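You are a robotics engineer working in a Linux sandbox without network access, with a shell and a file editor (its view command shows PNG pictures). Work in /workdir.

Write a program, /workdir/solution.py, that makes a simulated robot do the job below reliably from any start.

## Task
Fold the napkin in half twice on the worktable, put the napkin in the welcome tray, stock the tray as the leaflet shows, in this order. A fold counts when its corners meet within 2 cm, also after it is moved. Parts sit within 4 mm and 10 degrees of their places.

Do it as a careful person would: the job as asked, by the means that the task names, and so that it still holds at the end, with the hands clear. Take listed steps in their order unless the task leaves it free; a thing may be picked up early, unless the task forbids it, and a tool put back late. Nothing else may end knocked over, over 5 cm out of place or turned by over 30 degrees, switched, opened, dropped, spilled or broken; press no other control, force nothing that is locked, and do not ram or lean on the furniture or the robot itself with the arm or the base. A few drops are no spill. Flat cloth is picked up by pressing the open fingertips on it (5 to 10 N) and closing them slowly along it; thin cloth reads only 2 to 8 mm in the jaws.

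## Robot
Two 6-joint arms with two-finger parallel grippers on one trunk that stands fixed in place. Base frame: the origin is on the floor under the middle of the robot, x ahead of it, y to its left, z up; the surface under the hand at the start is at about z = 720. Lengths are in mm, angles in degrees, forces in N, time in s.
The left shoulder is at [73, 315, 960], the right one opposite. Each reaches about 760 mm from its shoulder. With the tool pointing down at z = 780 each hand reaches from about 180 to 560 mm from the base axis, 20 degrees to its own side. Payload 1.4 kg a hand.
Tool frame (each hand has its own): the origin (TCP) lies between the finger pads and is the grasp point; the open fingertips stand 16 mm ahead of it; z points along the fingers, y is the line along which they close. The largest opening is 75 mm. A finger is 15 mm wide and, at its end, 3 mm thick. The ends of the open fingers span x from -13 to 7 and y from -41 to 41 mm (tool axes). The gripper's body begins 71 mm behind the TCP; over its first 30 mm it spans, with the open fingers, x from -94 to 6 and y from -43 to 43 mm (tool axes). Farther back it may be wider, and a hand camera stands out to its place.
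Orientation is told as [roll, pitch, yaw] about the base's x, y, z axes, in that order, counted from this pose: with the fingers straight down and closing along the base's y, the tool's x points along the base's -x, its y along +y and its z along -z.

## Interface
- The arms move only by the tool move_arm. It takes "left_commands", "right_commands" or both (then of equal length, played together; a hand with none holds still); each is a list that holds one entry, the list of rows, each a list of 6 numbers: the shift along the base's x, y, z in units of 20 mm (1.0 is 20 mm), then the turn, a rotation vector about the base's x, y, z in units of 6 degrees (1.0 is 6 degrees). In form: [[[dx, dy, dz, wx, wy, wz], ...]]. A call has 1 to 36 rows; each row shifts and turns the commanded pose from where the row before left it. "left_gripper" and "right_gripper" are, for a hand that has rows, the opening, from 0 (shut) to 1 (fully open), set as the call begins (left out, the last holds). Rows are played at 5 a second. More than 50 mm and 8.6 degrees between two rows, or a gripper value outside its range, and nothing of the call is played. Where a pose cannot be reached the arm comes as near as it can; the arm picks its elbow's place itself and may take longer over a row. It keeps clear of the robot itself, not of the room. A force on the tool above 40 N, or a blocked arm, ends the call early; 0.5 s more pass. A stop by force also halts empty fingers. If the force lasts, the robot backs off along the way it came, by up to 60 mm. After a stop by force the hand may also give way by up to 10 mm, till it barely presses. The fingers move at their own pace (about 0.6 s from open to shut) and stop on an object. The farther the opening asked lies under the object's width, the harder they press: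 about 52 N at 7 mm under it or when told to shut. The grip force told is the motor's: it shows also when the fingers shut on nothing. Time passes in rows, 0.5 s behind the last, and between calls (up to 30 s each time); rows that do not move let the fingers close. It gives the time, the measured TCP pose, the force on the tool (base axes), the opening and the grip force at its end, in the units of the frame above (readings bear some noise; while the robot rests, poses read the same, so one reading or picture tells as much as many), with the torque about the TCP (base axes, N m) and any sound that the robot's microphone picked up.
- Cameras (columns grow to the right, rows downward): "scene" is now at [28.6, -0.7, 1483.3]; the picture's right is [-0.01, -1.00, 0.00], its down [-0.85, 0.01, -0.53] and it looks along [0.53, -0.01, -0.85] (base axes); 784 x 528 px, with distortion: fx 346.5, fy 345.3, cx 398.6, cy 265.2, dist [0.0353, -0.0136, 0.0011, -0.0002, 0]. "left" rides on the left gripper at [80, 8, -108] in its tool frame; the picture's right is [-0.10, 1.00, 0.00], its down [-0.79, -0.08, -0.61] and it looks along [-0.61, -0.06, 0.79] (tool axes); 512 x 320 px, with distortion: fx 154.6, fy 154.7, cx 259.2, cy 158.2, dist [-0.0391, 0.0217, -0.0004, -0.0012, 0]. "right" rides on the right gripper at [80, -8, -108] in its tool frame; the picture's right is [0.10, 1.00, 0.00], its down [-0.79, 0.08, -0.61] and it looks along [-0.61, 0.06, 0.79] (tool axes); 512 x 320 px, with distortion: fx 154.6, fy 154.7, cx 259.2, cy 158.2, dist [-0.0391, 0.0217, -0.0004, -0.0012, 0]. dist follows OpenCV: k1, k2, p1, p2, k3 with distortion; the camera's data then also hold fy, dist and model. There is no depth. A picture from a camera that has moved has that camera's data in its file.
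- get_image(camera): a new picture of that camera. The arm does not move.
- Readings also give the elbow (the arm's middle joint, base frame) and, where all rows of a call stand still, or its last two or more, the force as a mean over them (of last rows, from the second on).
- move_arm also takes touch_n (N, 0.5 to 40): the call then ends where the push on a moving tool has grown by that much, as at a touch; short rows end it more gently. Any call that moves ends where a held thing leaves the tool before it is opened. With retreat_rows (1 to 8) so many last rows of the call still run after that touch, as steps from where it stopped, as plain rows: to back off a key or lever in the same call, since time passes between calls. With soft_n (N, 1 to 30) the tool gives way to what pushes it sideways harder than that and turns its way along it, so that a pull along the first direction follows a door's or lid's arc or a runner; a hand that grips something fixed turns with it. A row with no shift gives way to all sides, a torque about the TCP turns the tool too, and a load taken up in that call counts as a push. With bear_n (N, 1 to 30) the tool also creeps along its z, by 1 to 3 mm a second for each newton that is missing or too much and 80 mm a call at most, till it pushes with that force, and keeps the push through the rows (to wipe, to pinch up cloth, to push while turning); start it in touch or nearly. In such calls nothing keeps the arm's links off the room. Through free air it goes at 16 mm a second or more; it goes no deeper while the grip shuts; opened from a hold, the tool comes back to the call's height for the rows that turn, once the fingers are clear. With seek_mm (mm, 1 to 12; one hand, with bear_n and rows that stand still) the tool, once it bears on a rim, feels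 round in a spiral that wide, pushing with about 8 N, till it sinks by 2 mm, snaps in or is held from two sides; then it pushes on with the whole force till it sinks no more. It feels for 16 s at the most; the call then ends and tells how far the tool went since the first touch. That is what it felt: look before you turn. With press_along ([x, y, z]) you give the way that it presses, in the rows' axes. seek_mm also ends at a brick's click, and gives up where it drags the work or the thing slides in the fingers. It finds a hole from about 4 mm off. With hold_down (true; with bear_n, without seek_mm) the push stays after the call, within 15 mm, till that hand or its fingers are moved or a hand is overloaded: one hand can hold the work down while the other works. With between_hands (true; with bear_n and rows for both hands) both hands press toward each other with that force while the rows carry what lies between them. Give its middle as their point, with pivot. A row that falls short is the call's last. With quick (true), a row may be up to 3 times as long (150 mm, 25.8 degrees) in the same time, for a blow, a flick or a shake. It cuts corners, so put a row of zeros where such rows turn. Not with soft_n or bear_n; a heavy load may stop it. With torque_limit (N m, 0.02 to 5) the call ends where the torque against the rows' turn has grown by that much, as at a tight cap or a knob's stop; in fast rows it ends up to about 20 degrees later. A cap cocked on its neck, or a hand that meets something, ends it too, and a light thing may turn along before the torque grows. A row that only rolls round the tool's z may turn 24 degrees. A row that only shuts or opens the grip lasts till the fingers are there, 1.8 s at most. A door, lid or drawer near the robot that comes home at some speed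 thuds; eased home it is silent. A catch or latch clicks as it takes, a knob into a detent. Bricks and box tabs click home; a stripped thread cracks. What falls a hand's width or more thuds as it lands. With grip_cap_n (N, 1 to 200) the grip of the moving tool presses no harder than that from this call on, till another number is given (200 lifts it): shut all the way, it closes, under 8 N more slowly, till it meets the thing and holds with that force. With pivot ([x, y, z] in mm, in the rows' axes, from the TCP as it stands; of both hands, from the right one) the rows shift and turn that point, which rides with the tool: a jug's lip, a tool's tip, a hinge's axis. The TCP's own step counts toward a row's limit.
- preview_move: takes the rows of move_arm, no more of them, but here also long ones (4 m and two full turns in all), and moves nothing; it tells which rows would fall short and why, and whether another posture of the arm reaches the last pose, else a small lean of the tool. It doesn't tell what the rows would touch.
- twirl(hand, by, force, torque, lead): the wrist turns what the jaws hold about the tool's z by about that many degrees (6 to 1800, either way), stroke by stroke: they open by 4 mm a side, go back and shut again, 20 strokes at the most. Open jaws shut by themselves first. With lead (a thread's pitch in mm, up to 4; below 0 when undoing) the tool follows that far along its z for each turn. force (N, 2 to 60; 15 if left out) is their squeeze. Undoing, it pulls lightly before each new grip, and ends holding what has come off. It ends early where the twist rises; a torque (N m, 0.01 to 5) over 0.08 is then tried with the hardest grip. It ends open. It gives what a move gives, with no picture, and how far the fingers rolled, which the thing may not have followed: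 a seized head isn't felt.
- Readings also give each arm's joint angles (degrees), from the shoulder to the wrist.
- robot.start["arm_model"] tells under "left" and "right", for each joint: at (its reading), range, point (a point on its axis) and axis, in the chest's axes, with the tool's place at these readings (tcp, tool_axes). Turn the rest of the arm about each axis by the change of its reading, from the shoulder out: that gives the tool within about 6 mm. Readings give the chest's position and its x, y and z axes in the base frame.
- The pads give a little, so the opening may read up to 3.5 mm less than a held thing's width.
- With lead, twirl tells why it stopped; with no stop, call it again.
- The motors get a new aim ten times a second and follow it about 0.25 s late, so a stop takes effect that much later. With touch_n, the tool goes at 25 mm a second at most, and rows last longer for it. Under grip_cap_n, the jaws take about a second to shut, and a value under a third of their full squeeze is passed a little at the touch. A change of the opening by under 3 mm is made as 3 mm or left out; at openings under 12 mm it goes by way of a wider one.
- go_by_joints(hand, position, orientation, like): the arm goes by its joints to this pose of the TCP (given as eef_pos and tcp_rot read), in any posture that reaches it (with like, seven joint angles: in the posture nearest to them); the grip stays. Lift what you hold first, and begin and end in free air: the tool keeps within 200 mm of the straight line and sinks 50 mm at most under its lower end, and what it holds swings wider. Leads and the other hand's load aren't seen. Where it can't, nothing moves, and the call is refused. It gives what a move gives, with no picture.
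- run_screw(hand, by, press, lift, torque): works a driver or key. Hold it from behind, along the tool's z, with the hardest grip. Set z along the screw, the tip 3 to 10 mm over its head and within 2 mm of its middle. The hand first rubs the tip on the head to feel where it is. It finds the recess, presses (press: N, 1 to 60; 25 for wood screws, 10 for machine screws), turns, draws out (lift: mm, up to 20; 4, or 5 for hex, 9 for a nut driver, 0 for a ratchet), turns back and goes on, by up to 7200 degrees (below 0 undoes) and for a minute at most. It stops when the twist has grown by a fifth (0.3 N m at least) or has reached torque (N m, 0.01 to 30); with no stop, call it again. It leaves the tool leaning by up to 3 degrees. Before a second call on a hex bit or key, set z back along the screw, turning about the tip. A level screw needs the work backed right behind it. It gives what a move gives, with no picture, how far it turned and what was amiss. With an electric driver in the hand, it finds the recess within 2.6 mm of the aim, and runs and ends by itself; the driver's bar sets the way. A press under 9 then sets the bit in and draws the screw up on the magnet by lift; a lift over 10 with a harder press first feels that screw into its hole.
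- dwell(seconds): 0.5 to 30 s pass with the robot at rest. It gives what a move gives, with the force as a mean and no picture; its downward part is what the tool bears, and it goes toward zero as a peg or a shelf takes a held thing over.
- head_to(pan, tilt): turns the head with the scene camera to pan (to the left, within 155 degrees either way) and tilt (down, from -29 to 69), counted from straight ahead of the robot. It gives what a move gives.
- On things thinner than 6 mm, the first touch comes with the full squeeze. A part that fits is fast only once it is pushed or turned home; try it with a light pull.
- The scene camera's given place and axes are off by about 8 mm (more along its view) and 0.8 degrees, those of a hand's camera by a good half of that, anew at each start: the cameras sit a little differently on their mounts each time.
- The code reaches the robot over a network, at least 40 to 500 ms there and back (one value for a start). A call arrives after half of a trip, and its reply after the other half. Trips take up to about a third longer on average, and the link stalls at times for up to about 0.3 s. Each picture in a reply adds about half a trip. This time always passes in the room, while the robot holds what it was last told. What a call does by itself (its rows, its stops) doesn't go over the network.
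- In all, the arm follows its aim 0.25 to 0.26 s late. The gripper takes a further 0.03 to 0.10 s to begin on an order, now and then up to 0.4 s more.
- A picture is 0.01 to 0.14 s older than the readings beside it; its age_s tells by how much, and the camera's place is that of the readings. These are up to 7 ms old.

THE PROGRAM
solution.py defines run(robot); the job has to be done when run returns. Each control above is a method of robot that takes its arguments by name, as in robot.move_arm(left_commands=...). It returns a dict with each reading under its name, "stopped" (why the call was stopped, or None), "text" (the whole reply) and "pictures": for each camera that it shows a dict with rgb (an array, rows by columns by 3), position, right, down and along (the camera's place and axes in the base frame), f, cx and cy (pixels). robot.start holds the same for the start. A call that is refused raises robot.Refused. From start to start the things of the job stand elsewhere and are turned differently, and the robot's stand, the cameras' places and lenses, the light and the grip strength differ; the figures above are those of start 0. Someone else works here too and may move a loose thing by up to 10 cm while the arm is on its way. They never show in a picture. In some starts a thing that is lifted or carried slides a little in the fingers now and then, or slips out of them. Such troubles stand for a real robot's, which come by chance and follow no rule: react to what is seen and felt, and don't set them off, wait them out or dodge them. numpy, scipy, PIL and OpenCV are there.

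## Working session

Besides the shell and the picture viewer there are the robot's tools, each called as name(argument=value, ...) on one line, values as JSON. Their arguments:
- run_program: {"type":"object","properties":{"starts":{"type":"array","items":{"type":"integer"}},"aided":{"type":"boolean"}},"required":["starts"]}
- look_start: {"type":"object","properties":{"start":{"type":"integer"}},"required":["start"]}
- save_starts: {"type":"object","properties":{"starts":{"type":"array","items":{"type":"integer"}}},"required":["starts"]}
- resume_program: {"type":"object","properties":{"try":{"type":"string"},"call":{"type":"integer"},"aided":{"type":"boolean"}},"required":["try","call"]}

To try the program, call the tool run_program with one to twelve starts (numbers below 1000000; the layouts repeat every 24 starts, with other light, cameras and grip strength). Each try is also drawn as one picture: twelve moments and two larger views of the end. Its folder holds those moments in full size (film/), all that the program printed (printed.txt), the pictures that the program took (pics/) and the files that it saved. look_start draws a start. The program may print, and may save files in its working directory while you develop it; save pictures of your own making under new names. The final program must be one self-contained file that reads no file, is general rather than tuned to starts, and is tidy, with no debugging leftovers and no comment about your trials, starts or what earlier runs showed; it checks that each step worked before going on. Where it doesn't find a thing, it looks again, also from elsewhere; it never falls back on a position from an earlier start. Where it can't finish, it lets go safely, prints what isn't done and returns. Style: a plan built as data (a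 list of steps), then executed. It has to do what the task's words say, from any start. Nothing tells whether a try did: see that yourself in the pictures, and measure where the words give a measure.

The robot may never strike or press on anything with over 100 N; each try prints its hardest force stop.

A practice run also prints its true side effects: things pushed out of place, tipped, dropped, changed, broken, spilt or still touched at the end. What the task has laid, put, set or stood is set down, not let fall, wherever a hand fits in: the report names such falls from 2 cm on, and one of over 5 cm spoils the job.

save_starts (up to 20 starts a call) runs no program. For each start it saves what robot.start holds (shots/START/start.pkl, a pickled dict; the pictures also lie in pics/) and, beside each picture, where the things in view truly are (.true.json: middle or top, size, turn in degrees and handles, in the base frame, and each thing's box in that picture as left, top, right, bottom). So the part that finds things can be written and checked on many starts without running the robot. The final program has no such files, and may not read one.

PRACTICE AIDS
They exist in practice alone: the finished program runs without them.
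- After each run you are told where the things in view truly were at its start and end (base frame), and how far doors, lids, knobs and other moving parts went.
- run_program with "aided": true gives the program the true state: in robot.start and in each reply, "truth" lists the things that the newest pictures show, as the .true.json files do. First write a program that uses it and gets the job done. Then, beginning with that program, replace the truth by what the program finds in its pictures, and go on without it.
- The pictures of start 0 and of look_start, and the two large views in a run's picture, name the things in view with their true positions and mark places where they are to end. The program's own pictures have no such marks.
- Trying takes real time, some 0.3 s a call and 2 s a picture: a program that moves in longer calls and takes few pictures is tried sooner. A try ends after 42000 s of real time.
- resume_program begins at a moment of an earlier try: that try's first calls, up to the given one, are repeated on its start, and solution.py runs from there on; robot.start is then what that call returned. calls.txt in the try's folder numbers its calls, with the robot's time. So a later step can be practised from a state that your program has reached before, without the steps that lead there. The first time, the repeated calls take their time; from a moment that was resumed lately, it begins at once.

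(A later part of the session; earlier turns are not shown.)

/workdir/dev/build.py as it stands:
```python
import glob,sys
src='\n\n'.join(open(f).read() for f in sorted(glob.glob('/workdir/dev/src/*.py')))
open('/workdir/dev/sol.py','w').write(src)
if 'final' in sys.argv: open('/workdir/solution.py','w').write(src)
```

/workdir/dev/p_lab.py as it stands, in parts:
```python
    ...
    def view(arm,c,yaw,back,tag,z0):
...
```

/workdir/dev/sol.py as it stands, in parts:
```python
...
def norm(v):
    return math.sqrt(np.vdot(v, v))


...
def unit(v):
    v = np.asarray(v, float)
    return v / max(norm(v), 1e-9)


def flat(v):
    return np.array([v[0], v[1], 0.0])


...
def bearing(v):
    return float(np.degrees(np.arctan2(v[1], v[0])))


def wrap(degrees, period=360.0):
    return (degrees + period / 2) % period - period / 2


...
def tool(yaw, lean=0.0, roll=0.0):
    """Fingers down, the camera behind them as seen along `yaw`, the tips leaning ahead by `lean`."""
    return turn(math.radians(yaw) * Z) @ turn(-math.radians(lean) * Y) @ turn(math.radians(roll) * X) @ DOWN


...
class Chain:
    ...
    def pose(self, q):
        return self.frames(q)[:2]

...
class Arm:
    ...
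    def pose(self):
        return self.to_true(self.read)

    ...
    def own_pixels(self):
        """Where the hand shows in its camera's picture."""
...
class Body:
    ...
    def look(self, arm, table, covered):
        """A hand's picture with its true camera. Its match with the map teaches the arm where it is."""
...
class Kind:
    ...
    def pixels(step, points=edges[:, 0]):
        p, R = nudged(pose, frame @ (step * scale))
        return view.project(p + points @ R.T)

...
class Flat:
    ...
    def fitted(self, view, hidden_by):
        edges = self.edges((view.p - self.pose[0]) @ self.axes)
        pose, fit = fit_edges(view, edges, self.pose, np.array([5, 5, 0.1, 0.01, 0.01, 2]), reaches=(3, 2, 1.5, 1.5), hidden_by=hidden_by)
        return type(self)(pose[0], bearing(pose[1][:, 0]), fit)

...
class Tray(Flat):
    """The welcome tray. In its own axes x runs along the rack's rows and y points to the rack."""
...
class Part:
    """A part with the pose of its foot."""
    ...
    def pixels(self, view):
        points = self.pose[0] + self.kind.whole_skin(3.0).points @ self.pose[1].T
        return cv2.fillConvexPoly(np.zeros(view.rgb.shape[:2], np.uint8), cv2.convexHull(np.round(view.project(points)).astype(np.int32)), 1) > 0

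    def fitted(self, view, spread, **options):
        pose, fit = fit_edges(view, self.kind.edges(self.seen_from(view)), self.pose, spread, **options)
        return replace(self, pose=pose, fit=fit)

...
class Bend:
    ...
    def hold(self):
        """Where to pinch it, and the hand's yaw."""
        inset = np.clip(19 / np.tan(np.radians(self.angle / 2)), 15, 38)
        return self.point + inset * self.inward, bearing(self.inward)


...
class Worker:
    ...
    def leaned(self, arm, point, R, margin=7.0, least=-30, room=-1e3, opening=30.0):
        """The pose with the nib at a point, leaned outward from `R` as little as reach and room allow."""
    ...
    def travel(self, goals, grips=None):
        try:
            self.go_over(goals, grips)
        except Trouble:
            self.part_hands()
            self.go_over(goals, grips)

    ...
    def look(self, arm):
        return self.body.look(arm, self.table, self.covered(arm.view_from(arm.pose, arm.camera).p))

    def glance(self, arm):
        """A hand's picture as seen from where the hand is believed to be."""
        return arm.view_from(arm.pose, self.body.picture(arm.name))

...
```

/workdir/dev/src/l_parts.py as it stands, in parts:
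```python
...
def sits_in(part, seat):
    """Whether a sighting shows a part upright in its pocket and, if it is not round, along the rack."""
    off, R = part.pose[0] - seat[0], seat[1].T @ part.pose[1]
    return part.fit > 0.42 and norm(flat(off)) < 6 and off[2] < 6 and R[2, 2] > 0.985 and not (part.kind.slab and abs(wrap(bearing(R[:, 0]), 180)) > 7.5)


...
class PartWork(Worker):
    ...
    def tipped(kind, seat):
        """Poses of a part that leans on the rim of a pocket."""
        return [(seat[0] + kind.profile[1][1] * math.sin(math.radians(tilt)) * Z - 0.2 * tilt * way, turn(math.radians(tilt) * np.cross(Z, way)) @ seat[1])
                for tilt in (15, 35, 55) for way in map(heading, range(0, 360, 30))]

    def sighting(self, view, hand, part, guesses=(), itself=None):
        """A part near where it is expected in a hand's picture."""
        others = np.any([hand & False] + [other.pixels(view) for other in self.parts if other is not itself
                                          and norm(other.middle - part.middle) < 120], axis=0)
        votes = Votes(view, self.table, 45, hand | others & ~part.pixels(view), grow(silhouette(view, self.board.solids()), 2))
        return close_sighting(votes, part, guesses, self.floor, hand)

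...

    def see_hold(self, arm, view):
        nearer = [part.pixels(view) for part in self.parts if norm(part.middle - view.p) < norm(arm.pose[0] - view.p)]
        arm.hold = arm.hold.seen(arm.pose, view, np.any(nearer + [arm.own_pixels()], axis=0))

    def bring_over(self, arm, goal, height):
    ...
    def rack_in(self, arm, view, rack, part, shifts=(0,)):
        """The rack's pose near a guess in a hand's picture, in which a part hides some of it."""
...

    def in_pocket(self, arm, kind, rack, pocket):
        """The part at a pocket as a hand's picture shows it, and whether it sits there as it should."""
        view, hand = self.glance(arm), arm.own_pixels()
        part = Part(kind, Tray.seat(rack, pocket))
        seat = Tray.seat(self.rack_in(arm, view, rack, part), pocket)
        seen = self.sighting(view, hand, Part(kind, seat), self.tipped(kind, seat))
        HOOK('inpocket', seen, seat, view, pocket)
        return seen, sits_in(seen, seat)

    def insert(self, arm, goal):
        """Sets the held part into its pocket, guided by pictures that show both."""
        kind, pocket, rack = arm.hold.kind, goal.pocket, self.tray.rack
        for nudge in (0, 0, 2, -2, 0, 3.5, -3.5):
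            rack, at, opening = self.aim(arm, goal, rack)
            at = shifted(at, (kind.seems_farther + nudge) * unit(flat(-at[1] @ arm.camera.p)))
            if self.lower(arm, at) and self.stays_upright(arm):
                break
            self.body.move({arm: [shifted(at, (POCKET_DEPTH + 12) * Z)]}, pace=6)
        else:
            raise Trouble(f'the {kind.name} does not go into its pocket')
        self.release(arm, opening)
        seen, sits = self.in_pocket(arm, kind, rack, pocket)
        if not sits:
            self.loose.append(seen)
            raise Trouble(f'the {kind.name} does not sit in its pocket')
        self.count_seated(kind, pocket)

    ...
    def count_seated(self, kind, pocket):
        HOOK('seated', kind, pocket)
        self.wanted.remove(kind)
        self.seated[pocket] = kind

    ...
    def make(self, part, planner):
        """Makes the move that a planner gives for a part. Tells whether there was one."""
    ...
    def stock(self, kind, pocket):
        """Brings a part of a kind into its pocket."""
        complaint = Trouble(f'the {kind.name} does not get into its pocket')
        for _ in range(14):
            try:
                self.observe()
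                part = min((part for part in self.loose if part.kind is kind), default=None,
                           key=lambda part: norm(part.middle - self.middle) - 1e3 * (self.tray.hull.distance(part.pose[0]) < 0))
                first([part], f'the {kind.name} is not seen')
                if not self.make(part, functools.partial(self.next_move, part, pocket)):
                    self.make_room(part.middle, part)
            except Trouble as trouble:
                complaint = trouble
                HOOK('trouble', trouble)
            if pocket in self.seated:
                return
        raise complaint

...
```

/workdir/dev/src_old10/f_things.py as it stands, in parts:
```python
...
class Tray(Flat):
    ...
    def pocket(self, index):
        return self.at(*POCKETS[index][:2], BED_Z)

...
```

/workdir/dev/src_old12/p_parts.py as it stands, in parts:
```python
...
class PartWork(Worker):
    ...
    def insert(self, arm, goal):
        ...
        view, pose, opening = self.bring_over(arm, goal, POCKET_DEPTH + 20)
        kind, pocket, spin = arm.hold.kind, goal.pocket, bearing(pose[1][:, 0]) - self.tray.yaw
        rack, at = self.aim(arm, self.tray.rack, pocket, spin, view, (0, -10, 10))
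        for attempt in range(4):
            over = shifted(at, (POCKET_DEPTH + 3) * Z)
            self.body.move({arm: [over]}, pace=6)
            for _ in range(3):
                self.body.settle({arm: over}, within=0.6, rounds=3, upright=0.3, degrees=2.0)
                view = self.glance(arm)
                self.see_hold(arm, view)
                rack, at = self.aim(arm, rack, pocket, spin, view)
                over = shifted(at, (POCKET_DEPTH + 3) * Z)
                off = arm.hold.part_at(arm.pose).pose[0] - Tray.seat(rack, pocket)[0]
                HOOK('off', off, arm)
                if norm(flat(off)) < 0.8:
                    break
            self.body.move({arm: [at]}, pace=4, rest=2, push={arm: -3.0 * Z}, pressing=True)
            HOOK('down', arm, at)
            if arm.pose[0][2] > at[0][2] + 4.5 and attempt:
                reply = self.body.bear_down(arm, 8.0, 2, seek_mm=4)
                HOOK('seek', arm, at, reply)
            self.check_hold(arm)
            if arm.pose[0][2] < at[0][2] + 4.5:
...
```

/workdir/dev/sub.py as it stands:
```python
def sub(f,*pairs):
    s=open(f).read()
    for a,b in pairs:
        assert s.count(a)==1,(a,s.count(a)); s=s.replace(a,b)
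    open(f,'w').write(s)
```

```bash
cd /workdir/dev; cat src/f_things.py; cat hl.py
```

```text
# ---------------------------------------------------------------- the things on the table

TRAY_HALF = np.array([114.0, 178.0])
RIM = 8.0
RIM_Z = 748.0
BED_Z = 726.0
BED_LONG = 214.0
RACK_Z = 737.5
RACK_START = RIM + BED_LONG - TRAY_HALF[1]
# The rack's pockets, row by row from its outer edge: x, y and radius in the tray's axes.
POCKETS = [(-82.5, 145.3, 21.4), (-27.5, 145.3, 21.4), (27.5, 145.3, 21.4), (82.5, 145.3, 21.4),
           (-82.1, 77.2, 16.4), (-27.0, 77.2, 17.4), (29.0, 77.2, 12.4), (82.1, 77.2, 16.4)]
BOARD_HALF = np.array([85.0, 150.0])
BOARD_Z = 729.0
EDGE_WIDTH = 6.0
# A part's score in a head picture from which on it is surely there.
SURE = 500.0
LEAFLET_SIZE = (420.0, 297.0)
LEAFLET_UP = np.array([0.0, 0.5, 0.866])


@dataclass
class Flat:
    """A thing that stands flat on the table, with its middle and its turn."""
    centre: np.ndarray
    yaw: float
    fit: float = 1.0

    @property
    def axes(self):
        return turn(np.radians(self.yaw) * Z)

    @property
    def pose(self):
        return flat(self.centre), self.axes

    def at(self, x, y, z):
        return at_height(self.centre + self.axes @ [x, y, 0], z)

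    def box(self, left, right, low, high, top):
        return Solid(self.at((left + right) / 2, (low + high) / 2, (TABLE_Z + top) / 2), self.axes,
                     np.array([right - left, high - low, top - TABLE_Z]) / 2)

    def fitted(self, view, hidden_by):
        edges = self.edges((view.p - self.pose[0]) @ self.axes)
        pose, fit = fit_edges(view, edges, self.pose, np.array([5, 5, 0.1, 0.01, 0.01, 2]), reaches=(3, 2, 1.5, 1.5), hidden_by=hidden_by)
        return type(self)(pose[0], bearing(pose[1][:, 0]), fit)

    @classmethod
    def find(cls, votes, table, known, hidden_by):
        """The thing in a head picture. Where it is `known` and no other place fits clearly better, it stays."""
        def posed(places, yaw):
            R = turn(np.radians(yaw) * Z)
            return places * [1, 1, 0] - R @ flat(cls.KEY), R

        still = known and known.fitted(votes.view, hidden_by)
        if known and still.fit > 0.8 * known.fit:
            return replace(still, fit=known.fit)
        middle = votes.peaks([cls.COLOUR], table.points + (cls.KEY[2] - TABLE_Z) * Z, 0.8 * cls.REACH, 1)[0]
        poses = [votes.search(cls, posed, middle, cls.REACH, 12, yaws)[1] for yaws in cls.YAWS]
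        best = max((cls(p, bearing(R[:, 0])).fitted(votes.view, hidden_by) for p, R in poses), key=lambda thing: thing.fit)
        if known:
            return best if best.fit > max(still.fit + 0.15, 0.45) else known
        if best.fit < 0.45:
            raise Trouble(f'the {cls.__name__.lower()} is not seen')
        return best


class Tray(Flat):
    """The welcome tray. In its own axes x runs along the rack's rows and y points to the rack."""
    COLOUR, KEY, REACH = 'rack', np.array([0, (RACK_START + TRAY_HALF[1]) / 2, RACK_Z]), 60
    YAWS = range(0, 180, 10), range(180, 360, 10)
    RACK = rectangle(-TRAY_HALF[0], TRAY_HALF[0], RACK_START, TRAY_HALF[1])

    @classmethod
    @functools.cache
    def whole_skin(cls, step):
        skin = patch(cls.RACK, RACK_Z * Z, X, Y, 'rack', step / 2)
        for x, y, r in POCKETS:
            skin.normals[np.hypot(*(skin.points[:, :2] - [x, y]).T) < r - 3] *= 0
            skin.colours[np.hypot(*(skin.points[:, :2] - [x, y]).T) < r - 3] = 'wood'
        return skin

    @classmethod
    def skin(cls, eye, step):
        return cls.whole_skin(step)

    @classmethod
    def edges(cls, eye, step=3.0):
        """The rack's outline and the rims of its pockets as seen from a point: where a wall shows, its foot instead."""
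        lines = strokes(np.array(cls.RACK) @ [X, Y] + RACK_Z * Z, 2 * step)
        lines = np.concatenate([lines, np.cross(lines[:, 1], Z)[:, None]], axis=1)
        ways = np.vstack([circle(r, step) for _, _, r in POCKETS])
        middles = np.array([(x, y, RACK_Z, r) for x, y, r in POCKETS for _ in circle(r, step)])
        rims = np.stack([middles[:, :3] + middles[:, 3:] * ways, np.cross(Z, ways), -ways], axis=1)
        edges = np.vstack([lines, rims])
        return edges[((eye - edges[:, 0]) * edges[:, 2]).sum(1) < 0.1 * np.linalg.norm(eye - edges[:, 0], axis=1), :2]

    @property
    def bed(self):
        return self.at(0, RACK_START - BED_LONG / 2, BED_Z)

    @property
    def rack(self):
        """The pose of the middle of the rack's top."""
        return self.at(*self.KEY), self.axes

    @property
    def hull(self):
        return self.box(*np.outer(TRAY_HALF, (-1, 1)).ravel(), RIM_Z)

    def rack_seen(self, view, guess, hidden_by, shifts=(0,)):
        """The rack's pose near a guess as a hand's picture shows it, and how well it fits."""
        edges = self.edges((view.p - guess[0]) @ guess[1] + self.KEY) - [self.KEY, 0 * Z]
        return max((fit_edges(view, edges, shifted(guess, flat(shift)), np.array([5, 5, 3, 1, 1, 3]), reaches=(5, 4, 3, 2, 1.5, 1.5), hidden_by=hidden_by)
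                    for shift in itertools.product(shifts, repeat=2)), key=lambda fit: fit[1])

    @classmethod
    def seat(cls, rack, pocket):
        """The pose of a part that sits in a pocket."""
        return rack[0] + rack[1] @ (at_height(POCKETS[pocket], BED_Z) - cls.KEY), rack[1]

    def floor(self, points):
        x, y, _ = np.moveaxis((points - self.centre) @ self.axes, -1, 0)
        return np.where((np.abs(x) < TRAY_HALF[0]) & (np.abs(y) < TRAY_HALF[1]), np.where(y > RACK_START, RACK_Z, BED_Z + 7), TABLE_Z)

    def solids(self):
        w, h = TRAY_HALF
        return [self.box(-w, RIM - w, -h, RACK_START, RIM_Z), self.box(w - RIM, w, -h, RACK_START, RIM_Z),
                self.box(-w, w, -h, RIM - h, RIM_Z), self.box(-w, w, RACK_START, h, RACK_Z)]


class Board(Flat):
    """The pantry board on which the parts wait."""
    COLOUR, KEY, REACH = 'felt', BOARD_Z * Z, 84
    YAWS = [range(-180, 0, 10)]
    FELT = rectangle(*np.outer(BOARD_HALF - 6, (-1, 1)).ravel())

    @classmethod
    @functools.cache
    def whole_skin(cls, step):
        return patch(cls.FELT, BOARD_Z * Z, X, Y, 'felt', step)

    @classmethod
    def skin(cls, eye, step):
        return cls.whole_skin(step)

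    @classmethod
    def edges(cls, eye):
        return strokes(np.array(cls.FELT) @ [X, Y] + BOARD_Z * Z, 6)

    def floor(self, points):
        """The height on which things stand at these points."""
        return np.where((np.abs(((points - self.centre) @ self.axes)[..., :2]) < BOARD_HALF + 8).all(-1), BOARD_Z, TABLE_Z)

    def solids(self):
        return [self.box(*np.outer(BOARD_HALF, (-1, 1)).ravel(), BOARD_Z)]


class Leaflet(Flat):
    """The leaflet, which leans back from its lower edge."""
    COLOUR, KEY, REACH = 'paper', (TABLE_Z + 4) * Z + LEAFLET_SIZE[1] / 2 * LEAFLET_UP, 156
    YAWS = [range(-130, -49, 8)]
    SHEET = rectangle(*np.outer(LEAFLET_SIZE, (-0.5, 0.5)).ravel())

    @classmethod
    @functools.cache
    def whole_skin(cls, step):
        w, h = np.array(LEAFLET_SIZE) / 2
        strips = [(-w, w, -h, 40 - h, 'paper'), (-w, 40 - w, 40 - h, h, 'paper'), (w - 40, w, 40 - h, h, 'paper'), (-w, w, -h - 40, -h, 'not paper'),
                  (-w - 40, -w, -h, h, 'not paper'), (w, w + 40, -h, h, 'not paper')]
        return joined(patch(rectangle(*box), cls.KEY, X, LEAFLET_UP, colour, step) for *box, colour in strips)

    @classmethod
    def skin(cls, eye, step):
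        return cls.whole_skin(step)

    @classmethod
    def edges(cls, eye):
        return strokes(np.array(cls.SHEET) @ [X, LEAFLET_UP] + cls.KEY, 10)

    def solids(self):
        back = np.cross(LEAFLET_UP, X)
        return [Solid(self.at(*(self.KEY + 20 * back)), self.axes @ np.array([X, LEAFLET_UP, -back]).T, np.r_[LEAFLET_SIZE, 40] / 2)]


@dataclass(eq=False)
class Part:
    """A part with the pose of its foot."""
    kind: Kind
    pose: tuple
    fit: float = 1.0
    score: float = 0.0

    @property
    def middle(self):
        return self.pose[0] + self.pose[1][:, 2] * self.kind.height / 2

    @property
    def lying(self):
        return bool(self.pose[1][2, 2] < 0.7)

    def solids(self):
        (p, R), (top, _, _), radius = self.pose, self.kind.profile[-1], self.kind.widest
        solids = [Solid(p + R[:, 2] * top / 2, R, np.array([radius, radius, top / 2]), True)]
        if self.kind.slab:
            half = np.array([np.max(self.kind.slab[0], axis=0)[0], self.kind.slab[1] / 2, (self.kind.height - top) / 2])
            solids.append(Solid(p + R[:, 2] * (top + half[2]), R, half))
        return solids

    def seen_from(self, view):
        return (view.p - self.pose[0]) @ self.pose[1]

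    def pixels(self, view):
        points = self.pose[0] + self.kind.whole_skin(3.0).points @ self.pose[1].T
        return cv2.fillConvexPoly(np.zeros(view.rgb.shape[:2], np.uint8), cv2.convexHull(np.round(view.project(points)).astype(np.int32)), 1) > 0

    def fitted(self, view, spread, **options):
        pose, fit = fit_edges(view, self.kind.edges(self.seen_from(view)), self.pose, spread, **options)
        return replace(self, pose=pose, fit=fit)

    def scored(self, votes):
        eye, placed = self.seen_from(votes.view), (self.pose[0][None], self.pose[1])
        score = votes.scores(self.kind.skin(eye, 3.0), *placed) + 3.0 * EDGE_WIDTH * votes.outlines(self.kind.edges(eye, 3.0), *placed)
        return replace(self, score=score[0] * self.fit)


def resting(kind, lying, floor):
    """For a search: the poses of a part that stands or lies with its middle over given places."""
    def posed(places, yaw):
        R = turn(np.radians(yaw) * Z) @ turn(np.radians(lying * kind.rest[1]) * X)
        return places * [1, 1, 0] - flat(R[:, 2]) * kind.height / 2 + (floor(places) + lying * kind.rest[0])[:, None] * Z, R
    return posed


def sightings(votes, kind, middle, floor, reach, step):
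    """A part near a point, once standing and once lying."""
    view, found = votes.view, []
    for lying, yaws in ((False, range(0, 180, 30) if kind.slab else [0]), (True, range(0, 360, 20))):
        start = flat(view.on_plane(view.project(middle), floor(middle) + (kind.rest[0] if lying else kind.height / 2)))
        part = Part(kind, votes.search(kind, resting(kind, lying, floor), start, reach, step, yaws, EDGE_WIDTH)[1])
        found.append(part.fitted(view, np.array([2, 2, 0.1, 0.1, 0.1, 3]), reaches=(1.5, 1.5)).scored(votes))
    return found


def close_sighting(votes, expected, guesses, floor, hand):
    """A part near where it is expected, or like one of some guesses, in a hand's picture in which the pixels `hand` are hidden."""
    view, kind, found = votes.view, expected.kind, []
    guessed = sorted((Part(kind, pose).scored(votes) for pose in guesses), key=lambda part: -part.score)[:3]
    for part in sightings(votes, kind, expected.middle, floor, 20, 4) + [expected] + guessed:
        middle, (foot, R) = part.middle, part.pose
        tries = [part.pose]
        if abs(R[2, 2]) > 0.98 and not kind.slab and kind.height < 60:
            tries.append((2 * middle - foot, R * [1, -1, -1]))
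        if abs(R[2, 2]) < 0.35:
            spins = [turn(np.radians(a) * Z) for a in (-20, 20, 160, 180, 200)]
            tries += [resting(kind, True, floor)(middle[None], bearing((spin @ R)[:, 0])) for spin in spins]
        for p, R in tries:
            guess = Part(kind, (p.ravel(), R))
            for spread in ([4, 4, 1.0, 1, 1, 10], [2, 2, 2, 4, 4, 4]):
                guess = guess.fitted(view, np.array(spread), reaches=(4, 3, 2, 1.5), hidden_by=hand)
                found.append(guess.scored(votes))
    return max(found, key=lambda part: part.score * part.fit ** 2 * (1 - 0.5 * abs(part.pose[1][2, 2]) * math.hypot(*part.pose[1][2, :2]))
               * (1 - 0.2 * (part.pose[1][2, 2] < -0.7)))


def silhouette(view, solids):
    """The pixels that solids cover."""
    mask = np.zeros(view.rgb.shape[:2], np.uint8)
    for solid in solids:
        cv2.fillConvexPoly(mask, cv2.convexHull(np.round(view.project(solid.corners())).astype(np.int32)), 1)
    return mask > 0


def find_parts(votes, table, floor, kinds, known):
    """The best sighting for each of the kinds in a head picture, so that no two claim the same spot.

    A kind is searched for unless its `known` parts still show where they were.
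    """
    points = table.points[:300, 20:-10] + [-20, 0, 26]
    choices = [replace(part, score=part.fitted(votes.view, np.array([2, 2, 0.1, 0.1, 0.1, 3]), reaches=(1.5, 1.5)).scored(votes).score)
               for part in known]
    for kind in dict.fromkeys(kinds):
        if sum(part.kind is kind and part.score > SURE for part in choices) < kinds.count(kind):
            for peak in votes.peaks(kind.colours, points, 6 + kind.height / 6, 3 + 3 * kinds.count(kind)):
                choices += sightings(votes, kind, peak, floor, 6 * (2 + kind.height // 40), 6)
    found, wanted = [], list(kinds)
    while wanted:
        choices = [part for part in choices if part.kind in wanted]
        if not choices:
            break
        best = max(choices, key=lambda part: part.score)
        found.append(best)
        wanted.remove(best.kind)
        votes = votes.without(best.pixels(votes.view))
        choices = [part.scored(votes) if norm(part.middle - best.middle) < 130 else part for part in choices]
    return found
"""logging for the real flow: truth is used for the logs alone"""
from hs import *
import hs
KN={'schnapps flask':FLASK,'cranberry jam jar':CRANBERRY,'apricot jam jar':APRICOT,'little honey jar':HONEY,'pewter cup':CUP,'souvenir cow bell':BELL,'wooden heart':HEART}
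OFF=np.zeros(3)
def tpart(kind,near):
    T=[t for t in STATE['truth'] or [] if KN.get(t['name']) is kind and 'centre' in t]
    return min(T,key=lambda t:norm(t['centre']+OFF-near)) if T else None
def perr(p):
    t=tpart(p.kind,p.middle)
    if not t: return '?'
    return f"{p.middle-t['centre']-OFF} tilt {np.degrees(np.arccos(clamp(p.pose[1][2,2]))):.0f}/{t['tilt']}"
def toff(kind,pocket,near):
    t=tpart(kind,near); y=truth('welcome tray')
    if not(t and y): return '?'
    T=Tray(np.array(y['centre'],float),y['yaw']); s=Tray.seat(T.rack,pocket)[0]
    return f"{np.array(t['centre'])-s-kind.height/2*Z} tilt {t['tilt']}"+(f" yaw {wrap(t['yaw']-y['yaw'],180):.0f}" if kind.slab else '')
def part_hooks(w,other=None):
    def hook(tag,*a):
        if tag=='sight':
            p,s,v=a; log('SIGHT',p.kind.name,'err',perr(s),'moved',s.middle-p.middle,f'score {s.score:.0f} fit {s.fit:.2f}'); STATE['pics'][-1].update(parts=[s],what='sight')
        elif tag=='atpick':
            arm,pick,mv=a; STATE['mv']=mv; log('PICK',arm.name,mv.hold.kind.name,'ypl',ypl(pick.pose[1]),'w',mv.hold.width,'pad',mv.hold.pad[2],'open',pick.opening,f'cost {mv.cost:.1f}','err',arm.pose[0]-pick.pose[0],'goal',mv.goal.pocket,mv.goal.pose[0])
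        elif tag=='inhand':
            h,foot,fit,v,pose,hand=a; p=replace(h,foot=foot).part_at(pose)
            log('  inhand',f'fit {fit:.2f}','shift',foot[0]-h.foot[0],'turn',np.degrees(turn_of(foot[1]@h.foot[1].T)),'err',perr(p))
            if STATE['pics'][-1]['view'] is not v: keep(v,'glance',pose=pose)
            STATE['pics'][-1].update(parts=[p],what='inhand',hold=h,hand=hand,tool=pose)
        elif tag=='level': log('  level',a[0])
        elif tag=='rack':
            r,fit,v,b=a; log('  rack',f'fit {fit:.2f}',r[0]-w.tray.rack[0],np.degrees(turn_of(r[1]@w.tray.axes.T))); STATE['pics'][-1]['view'] is v and STATE['pics'][-1].update(rack=r,seated=dict(w.seated))
        elif tag=='off': mv=STATE['mv']; log('  OFF',a[0],'true',toff(mv.hold.kind,mv.goal.pocket,a[1].pose[0]))
        elif tag in('down','over','rim') and len(a)>1:
            f=unit(flat(-a[1][1]@a[0].camera.p)); d=a[0].pose[0]-a[1][0]; log('  '+tag.upper(),np.array([d@f,d@np.cross(Z,f),d[2]]),'F',a[0].force)
        elif tag=='set': log('  SET',a[0].hold.part_at(a[0].pose).pose[0]-a[1][0],'F',a[0].force)
        elif tag=='kept': log('  KEPT',round(angle_between(a[0].foot[1],a[1].foot[1])),a[1].foot[0]-a[0].foot[0])
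        elif tag=='inpocket':
            s,seat,v,pocket=a; keep(v,'glance',what='seated',parts=[s],seat=seat,pocket=pocket,hand=w.right.own_pixels(),seated=dict(w.seated)); R=seat[1].T@s.pose[1]
            log('INPOCKET',s.kind.name,sits_in(s,seat),s.pose[0]-seat[0],f'tilt {np.degrees(np.arccos(clamp(R[2,2]))):.0f} yaw {wrap(bearing(R[:,0]),180):.0f} fit {s.fit:.2f} score {s.score:.0f} true',toff(s.kind,pocket,s.middle))
        elif tag=='seated': log('SEATED',a[0].name); dump()
        elif tag=='final': p,k=a; log('FINAL',p.kind.name,f'{p.fit:.2f} {p.score:.0f}',toff(p.kind,k,p.middle))
        elif tag=='trouble': log('TROUBLE',a[0],[l.split('in ')[-1] for l in traceback.format_exc().split('\n') if 'File' in l][-4:]); dump()
        elif other: other(tag,*a)
    sol.HOOK=hook
_obs=Worker.observe
def obs(s):
    t0=time.process_time(); _obs(s); T=[t for t in STATE['truth'] or [] if t['name']=='worktable']
    if T: OFF[:2]=(s.table.low+s.table.high)/2-T[0]['top'][:2]
    y=truth('welcome tray'); STATE['pics'][-1].update(parts=list(map(replace,s.loose)),cloth=s.cloth,tray=s.tray)
    bad=[f'{p.kind.name[:5]} {p.score:.0f} {perr(p)}' for p in s.loose if p.score<SURE or not tpart(p.kind,p.middle) or norm(p.middle-tpart(p.kind,p.middle)['centre']-OFF)>8] if y else [f'{p.kind.name[:5]} {p.score:.0f} {p.middle}' for p in s.loose if p.score<SURE]
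    log(f'OBSERVE cpu {time.process_time()-t0:.1f}',*([ 'tray',(s.tray.centre-y['centre']-OFF)[:2],round(wrap(s.tray.yaw-y['yaw']),1),y['centre'][:2],y['yaw']] if y else []),*bad)
Worker.observe=obs
hs.nap=lambda *a:None
def store(w,name):
    r=w.body.robot; w.body.robot=w.body.last=None; pickle.dump((w.__dict__,OFF),open(name+'.pkl','wb')); w.body.robot=r; log('SAVED',name,'after call',STATE['n'])
def restored(cls,robot,path):
    w=cls.__new__(cls); w.__dict__,OFF[:]=pickle.load(open(path,'rb')); w.body.robot=robot; return w
Kind.__reduce__=lambda k:(kind_named,(k.name,))
def kind_named(n): return [k for k in KN.values() if k.name==n][0]

def nap_state():
    t=truth('napkin')
    if not t or 'own_corners' not in t: return '?'
    oc=OC(); xy=max(norm((a-b)[:2]) for a in oc for b in oc)
    return f"gaps {gaps()} xy {xy:.0f} z {(oc[:,2]-720).round().astype(int).tolist()}"
def nap_hooks(w):
    def hook(tag,*a):
        if tag=='plan':
            STATE['P']=a[0]; [p for p in STATE['pics'] if p['tag']=='scene'][-1].update(pinches=list(a[0].values())); log('PLAN',w.handlings,[(x.name[0],p.point.round(),round(p.yaw),p.lean) for x,p in a[0].items()])
        elif tag=='note': log('NOTE',a[0])
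        elif tag=='stripes': STATE['stripes']=a
        elif tag=='miss':
            when,arm,pinch,miss=a; amp,patch,v=STATE['stripes']; keep(v,'stripes',what=when,patch=patch,miss=miss,pose=arm.pose,pinch=pinch,opening=arm.opening); d=nib_of(arm.pose)-pinch.point
            log(f'  MISS {when} {arm.name} op {pinch.opening} {miss:.1f} amp {amp:.2f} believed {d@heading(pinch.yaw+90):.1f} along {d@heading(pinch.yaw):.1f} z {d[2]:.1f} roll {np.degrees(arm.pose[1][2,1]):.1f}')
        elif tag in('shut','lifted') and any(p.exact for p in STATE['P'].values()): log('  ',tag,*[f'{x.name[0]} open {x.opening}' for x in STATE['P']])
        elif tag=='did':
            STATE['pics'][-1].update(what=a[0].work.__name__,ok=a[1]); log('DID',a[0].work.__name__,a[1],nap_state()); dump()
    return hook
_see=ClothWork.see_cloth
def see_cloth(s):
    c=_see(s); STATE['pics'][-1].update(grips=list(s.grips),layers=s.layers,open_corner=s.open_corner,seen=True)
    try: m=s.measures(); log('CLOTH',f'area {c.area/NAPKIN**2:.2f} sides',m[0].round(),'blunt',m[1].round(),nap_state())
    except Exception as e: log('CLOTH',e)
    return c
ClothWork.see_cloth=see_cloth
```

```bash
cd /workdir/dev; cat > e1.py <<'EOF'
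from sub import sub
sub('src/l_parts.py',
('''    return part.fit > 0.42 and norm(flat(off)) < 6 and off[2] < 6 and R[2, 2] > 0.985 and not (part.kind.slab and abs(wrap(bearing(R[:, 0]), 180)) > 7.5)''',
'''    askew = part.kind.slab and abs(wrap(bearing(R[:, 0]), 180)) > 7.5
    return part.fit > 0.45 and norm(flat(off)) < 6 and abs(off[2]) < 4.2 and R[2, 2] > 0.985 and not askew'''),
('''    def see_hold(self, arm, view):
        nearer = [part.pixels(view) for part in self.parts if norm(part.middle - view.p) < norm(arm.pose[0] - view.p)]
        arm.hold = arm.hold.seen(arm.pose, view, np.any(nearer + [arm.own_pixels()], axis=0))
''','''    def in_front_of(self, point, arm, view):
        """The pixels of a hand's picture that the hand covers, or parts that are nearer than a point."""
        nearer = [part.pixels(view) for part in self.parts if norm(part.middle - view.p) < norm(point - view.p) and norm(part.middle - point) > 20]
        return np.any(nearer + [arm.own_pixels()], axis=0)

    def see_hold(self, arm, view):
        arm.hold = arm.hold.seen(arm.pose, view, self.in_front_of(arm.pose[0], arm, view))
'''),
('''        view, hand = self.glance(arm), arm.own_pixels()
        part = Part(kind, Tray.seat(rack, pocket))
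        seat = Tray.seat(self.rack_in(arm, view, rack, part), pocket)
        seen = self.sighting(view, hand, Part(kind, seat), self.tipped(kind, seat))
''','''        view = self.glance(arm)
        part = Part(kind, Tray.seat(self.rack_in(arm, view, rack, Part(kind, Tray.seat(rack, pocket)), shifts), pocket))
        seat, hidden_by = part.pose, self.in_front_of(part.middle, arm, view)
        seen = part.fitted(view, np.array([1.5, 1.5, 2, 2, 2, 6]), reaches=(4, 3, 2, 1.5, 1.5), hidden_by=hidden_by)
        if not sits_in(seen, seat):
            seen = self.sighting(view, arm.own_pixels(), part, self.tipped(kind, seat))
'''),
('def in_pocket(self, arm, kind, rack, pocket):','def in_pocket(self, arm, kind, rack, pocket, shifts=(0,)):'),
('''    def insert(self, arm, goal):''','''    def is_in_pocket(self, kind, pocket):
        """Goes and looks from close by whether a part sits in a pocket."""
        arm, seat = self.right, Tray.seat(self.tray.rack, pocket)[0]
        way = unit(flat(seat) - arm.chain.base)
        self.travel({arm: self.leaned(arm, seat + (kind.height + 55) * Z - 15 * way, tool(bearing(way)), room=12, opening=50)}, {arm: 50})
        self.look(arm)
        return self.in_pocket(arm, kind, self.tray.rack, pocket, (0, -10, 10))[1]

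    def insert(self, arm, goal):'''),
('''                if not self.make(part, functools.partial(self.next_move, part, pocket)):
''','''                if norm(flat(part.middle - Tray.seat(self.tray.rack, pocket)[0])) < 12 and self.is_in_pocket(kind, pocket):
                    self.loose.remove(part)
                    self.count_seated(kind, pocket)
                elif not self.make(part, functools.partial(self.next_move, part, pocket)):
'''),
)
EOF
python e1.py; python build.py; python t123.py 2>&1 | head -14 | cut -c1-700
```

```text
840 fla 1 0.75 | cra 1 0.59 | apr 1 0.71 | hon 1 0.79 | hea 1 0.65 y-2/ -2 | bel 1 0.61 y-1/ -2 | cup 1 0.58 0.0s

843 cra 1 0.72 | apr 1 0.79 | hon 1 0.70 | bel 1 0.57 y-2/ -5 | cup 1 0.79 | cup 1 0.72 0.0s
844 fla 1 0.64 | cra 1 0.62 | apr 1 0.72 | hon 1 0.72 | hea 1 0.75 y-0/ 0 | bel 1 0.74 y-0/ -1 | cup 0 0.60 t39 [-8.2  3.8  8.7] s931 BAD[ 6.4 -1.1  3. ] tilt 50 | cup 1 0.54 0.0s
845 fla 1 0.64 | cra 1 0.55 | apr 1 0.57 | hon 1 1.00 | hea 0 0.55 y-12/ -12 t1 [-5.8 -2.1  9.5] s287 BAD[-3.   0.2 13. ] tilt 7 yaw -12 0.4s
846 fla 1 0.79 | cra 1 0.75 | apr 1 0.82 | hon 1 0.72 | hea 1 0.74 y-2/ -2 | bel 1 0.64 y-5/ -9 | cup 0 0.70 t55 [14.3  2.3 12.2] s1183 BAD[-5.3 -0.8  2. ] tilt 56 | cup 0 0.64 t57 [12.  -1.7 12.8] s1066 BAD[-9.5  3.1  2. ] tilt 55 0.4s
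848 fla 1 0.67 | cra 1 0.53 | apr 1 0.72 | hon 1 0.63 | bel 1 0.63 y2/ 10 | cup 0 0.78 t48 [  3.3 -13.3   8. ] s664 BAD[-2.7  8.5  3. ] tilt 46 | cup 1 0.53 0.0s
850 fla 1 0.85 | cra 1 0.67 | apr 1 0.74 | hon 1 0.72 | hea 1 0.75 y-2/ -3 | bel 1 0.71 y2/ 1 | cup 1 0.65 | cup 0 0.63 t54 [-12.1  -2.8   9.6] s517 BAD[ 1.6 -1.9  1. ] tilt 60 0.3s
851 fla 0 0.50 t1 [-21.1 -19.3   8.8] s20 BAD[-66.1 -41.4 -40. ] tilt 107 | cra 1 0.65 | apr 1 0.84 | hon 1 0.72 | hea 1 0.70 y-1/ 0 | bel 1 0.70 y0/ 1 | cup 1 0.63 0.0s
853 fla 1 0.82 | cra 1 0.78 | apr 1 0.77 | hon 1 0.82 | hea 1 0.68 y-3/ -3 | bel 1 0.69 y3/ 2 | cup 1 0.60 | cup 1 0.59 0.0s
857 fla 1 0.76 | cra 0 0.66 t178 [-0.5  0.8 43. ] s514 BAD[ 0.4 -1.2  0. ] tilt 180 | apr 1 0.79 | hon 1 0.71 | hea 1 0.60 y-2/ -3 | bel 1 0.67 y1/ -1 | cup 1 0.64 | cup 1 0.60 0.0s
862 fla 1 0.74 | cra 1 0.54 | apr 1 0.80 | hon 1 0.61 | hea 0 0.54 y-86/ 1 t100 [49.2 32.4 25.8] s136 BAD[ 18.  -1. -12.] tilt 82 yaw 1 | bel 1 0.60 y-1/ -1 | cup 0 0.96 t37 [-5.2 -1.4  7.8] s911 BAD[ 6.7 -2.4  4. ] tilt 35 | cup 1 0.70 0.0s
-5.3155783277262385
[18.9  0.8 58.3] 0.011190414428710938
```

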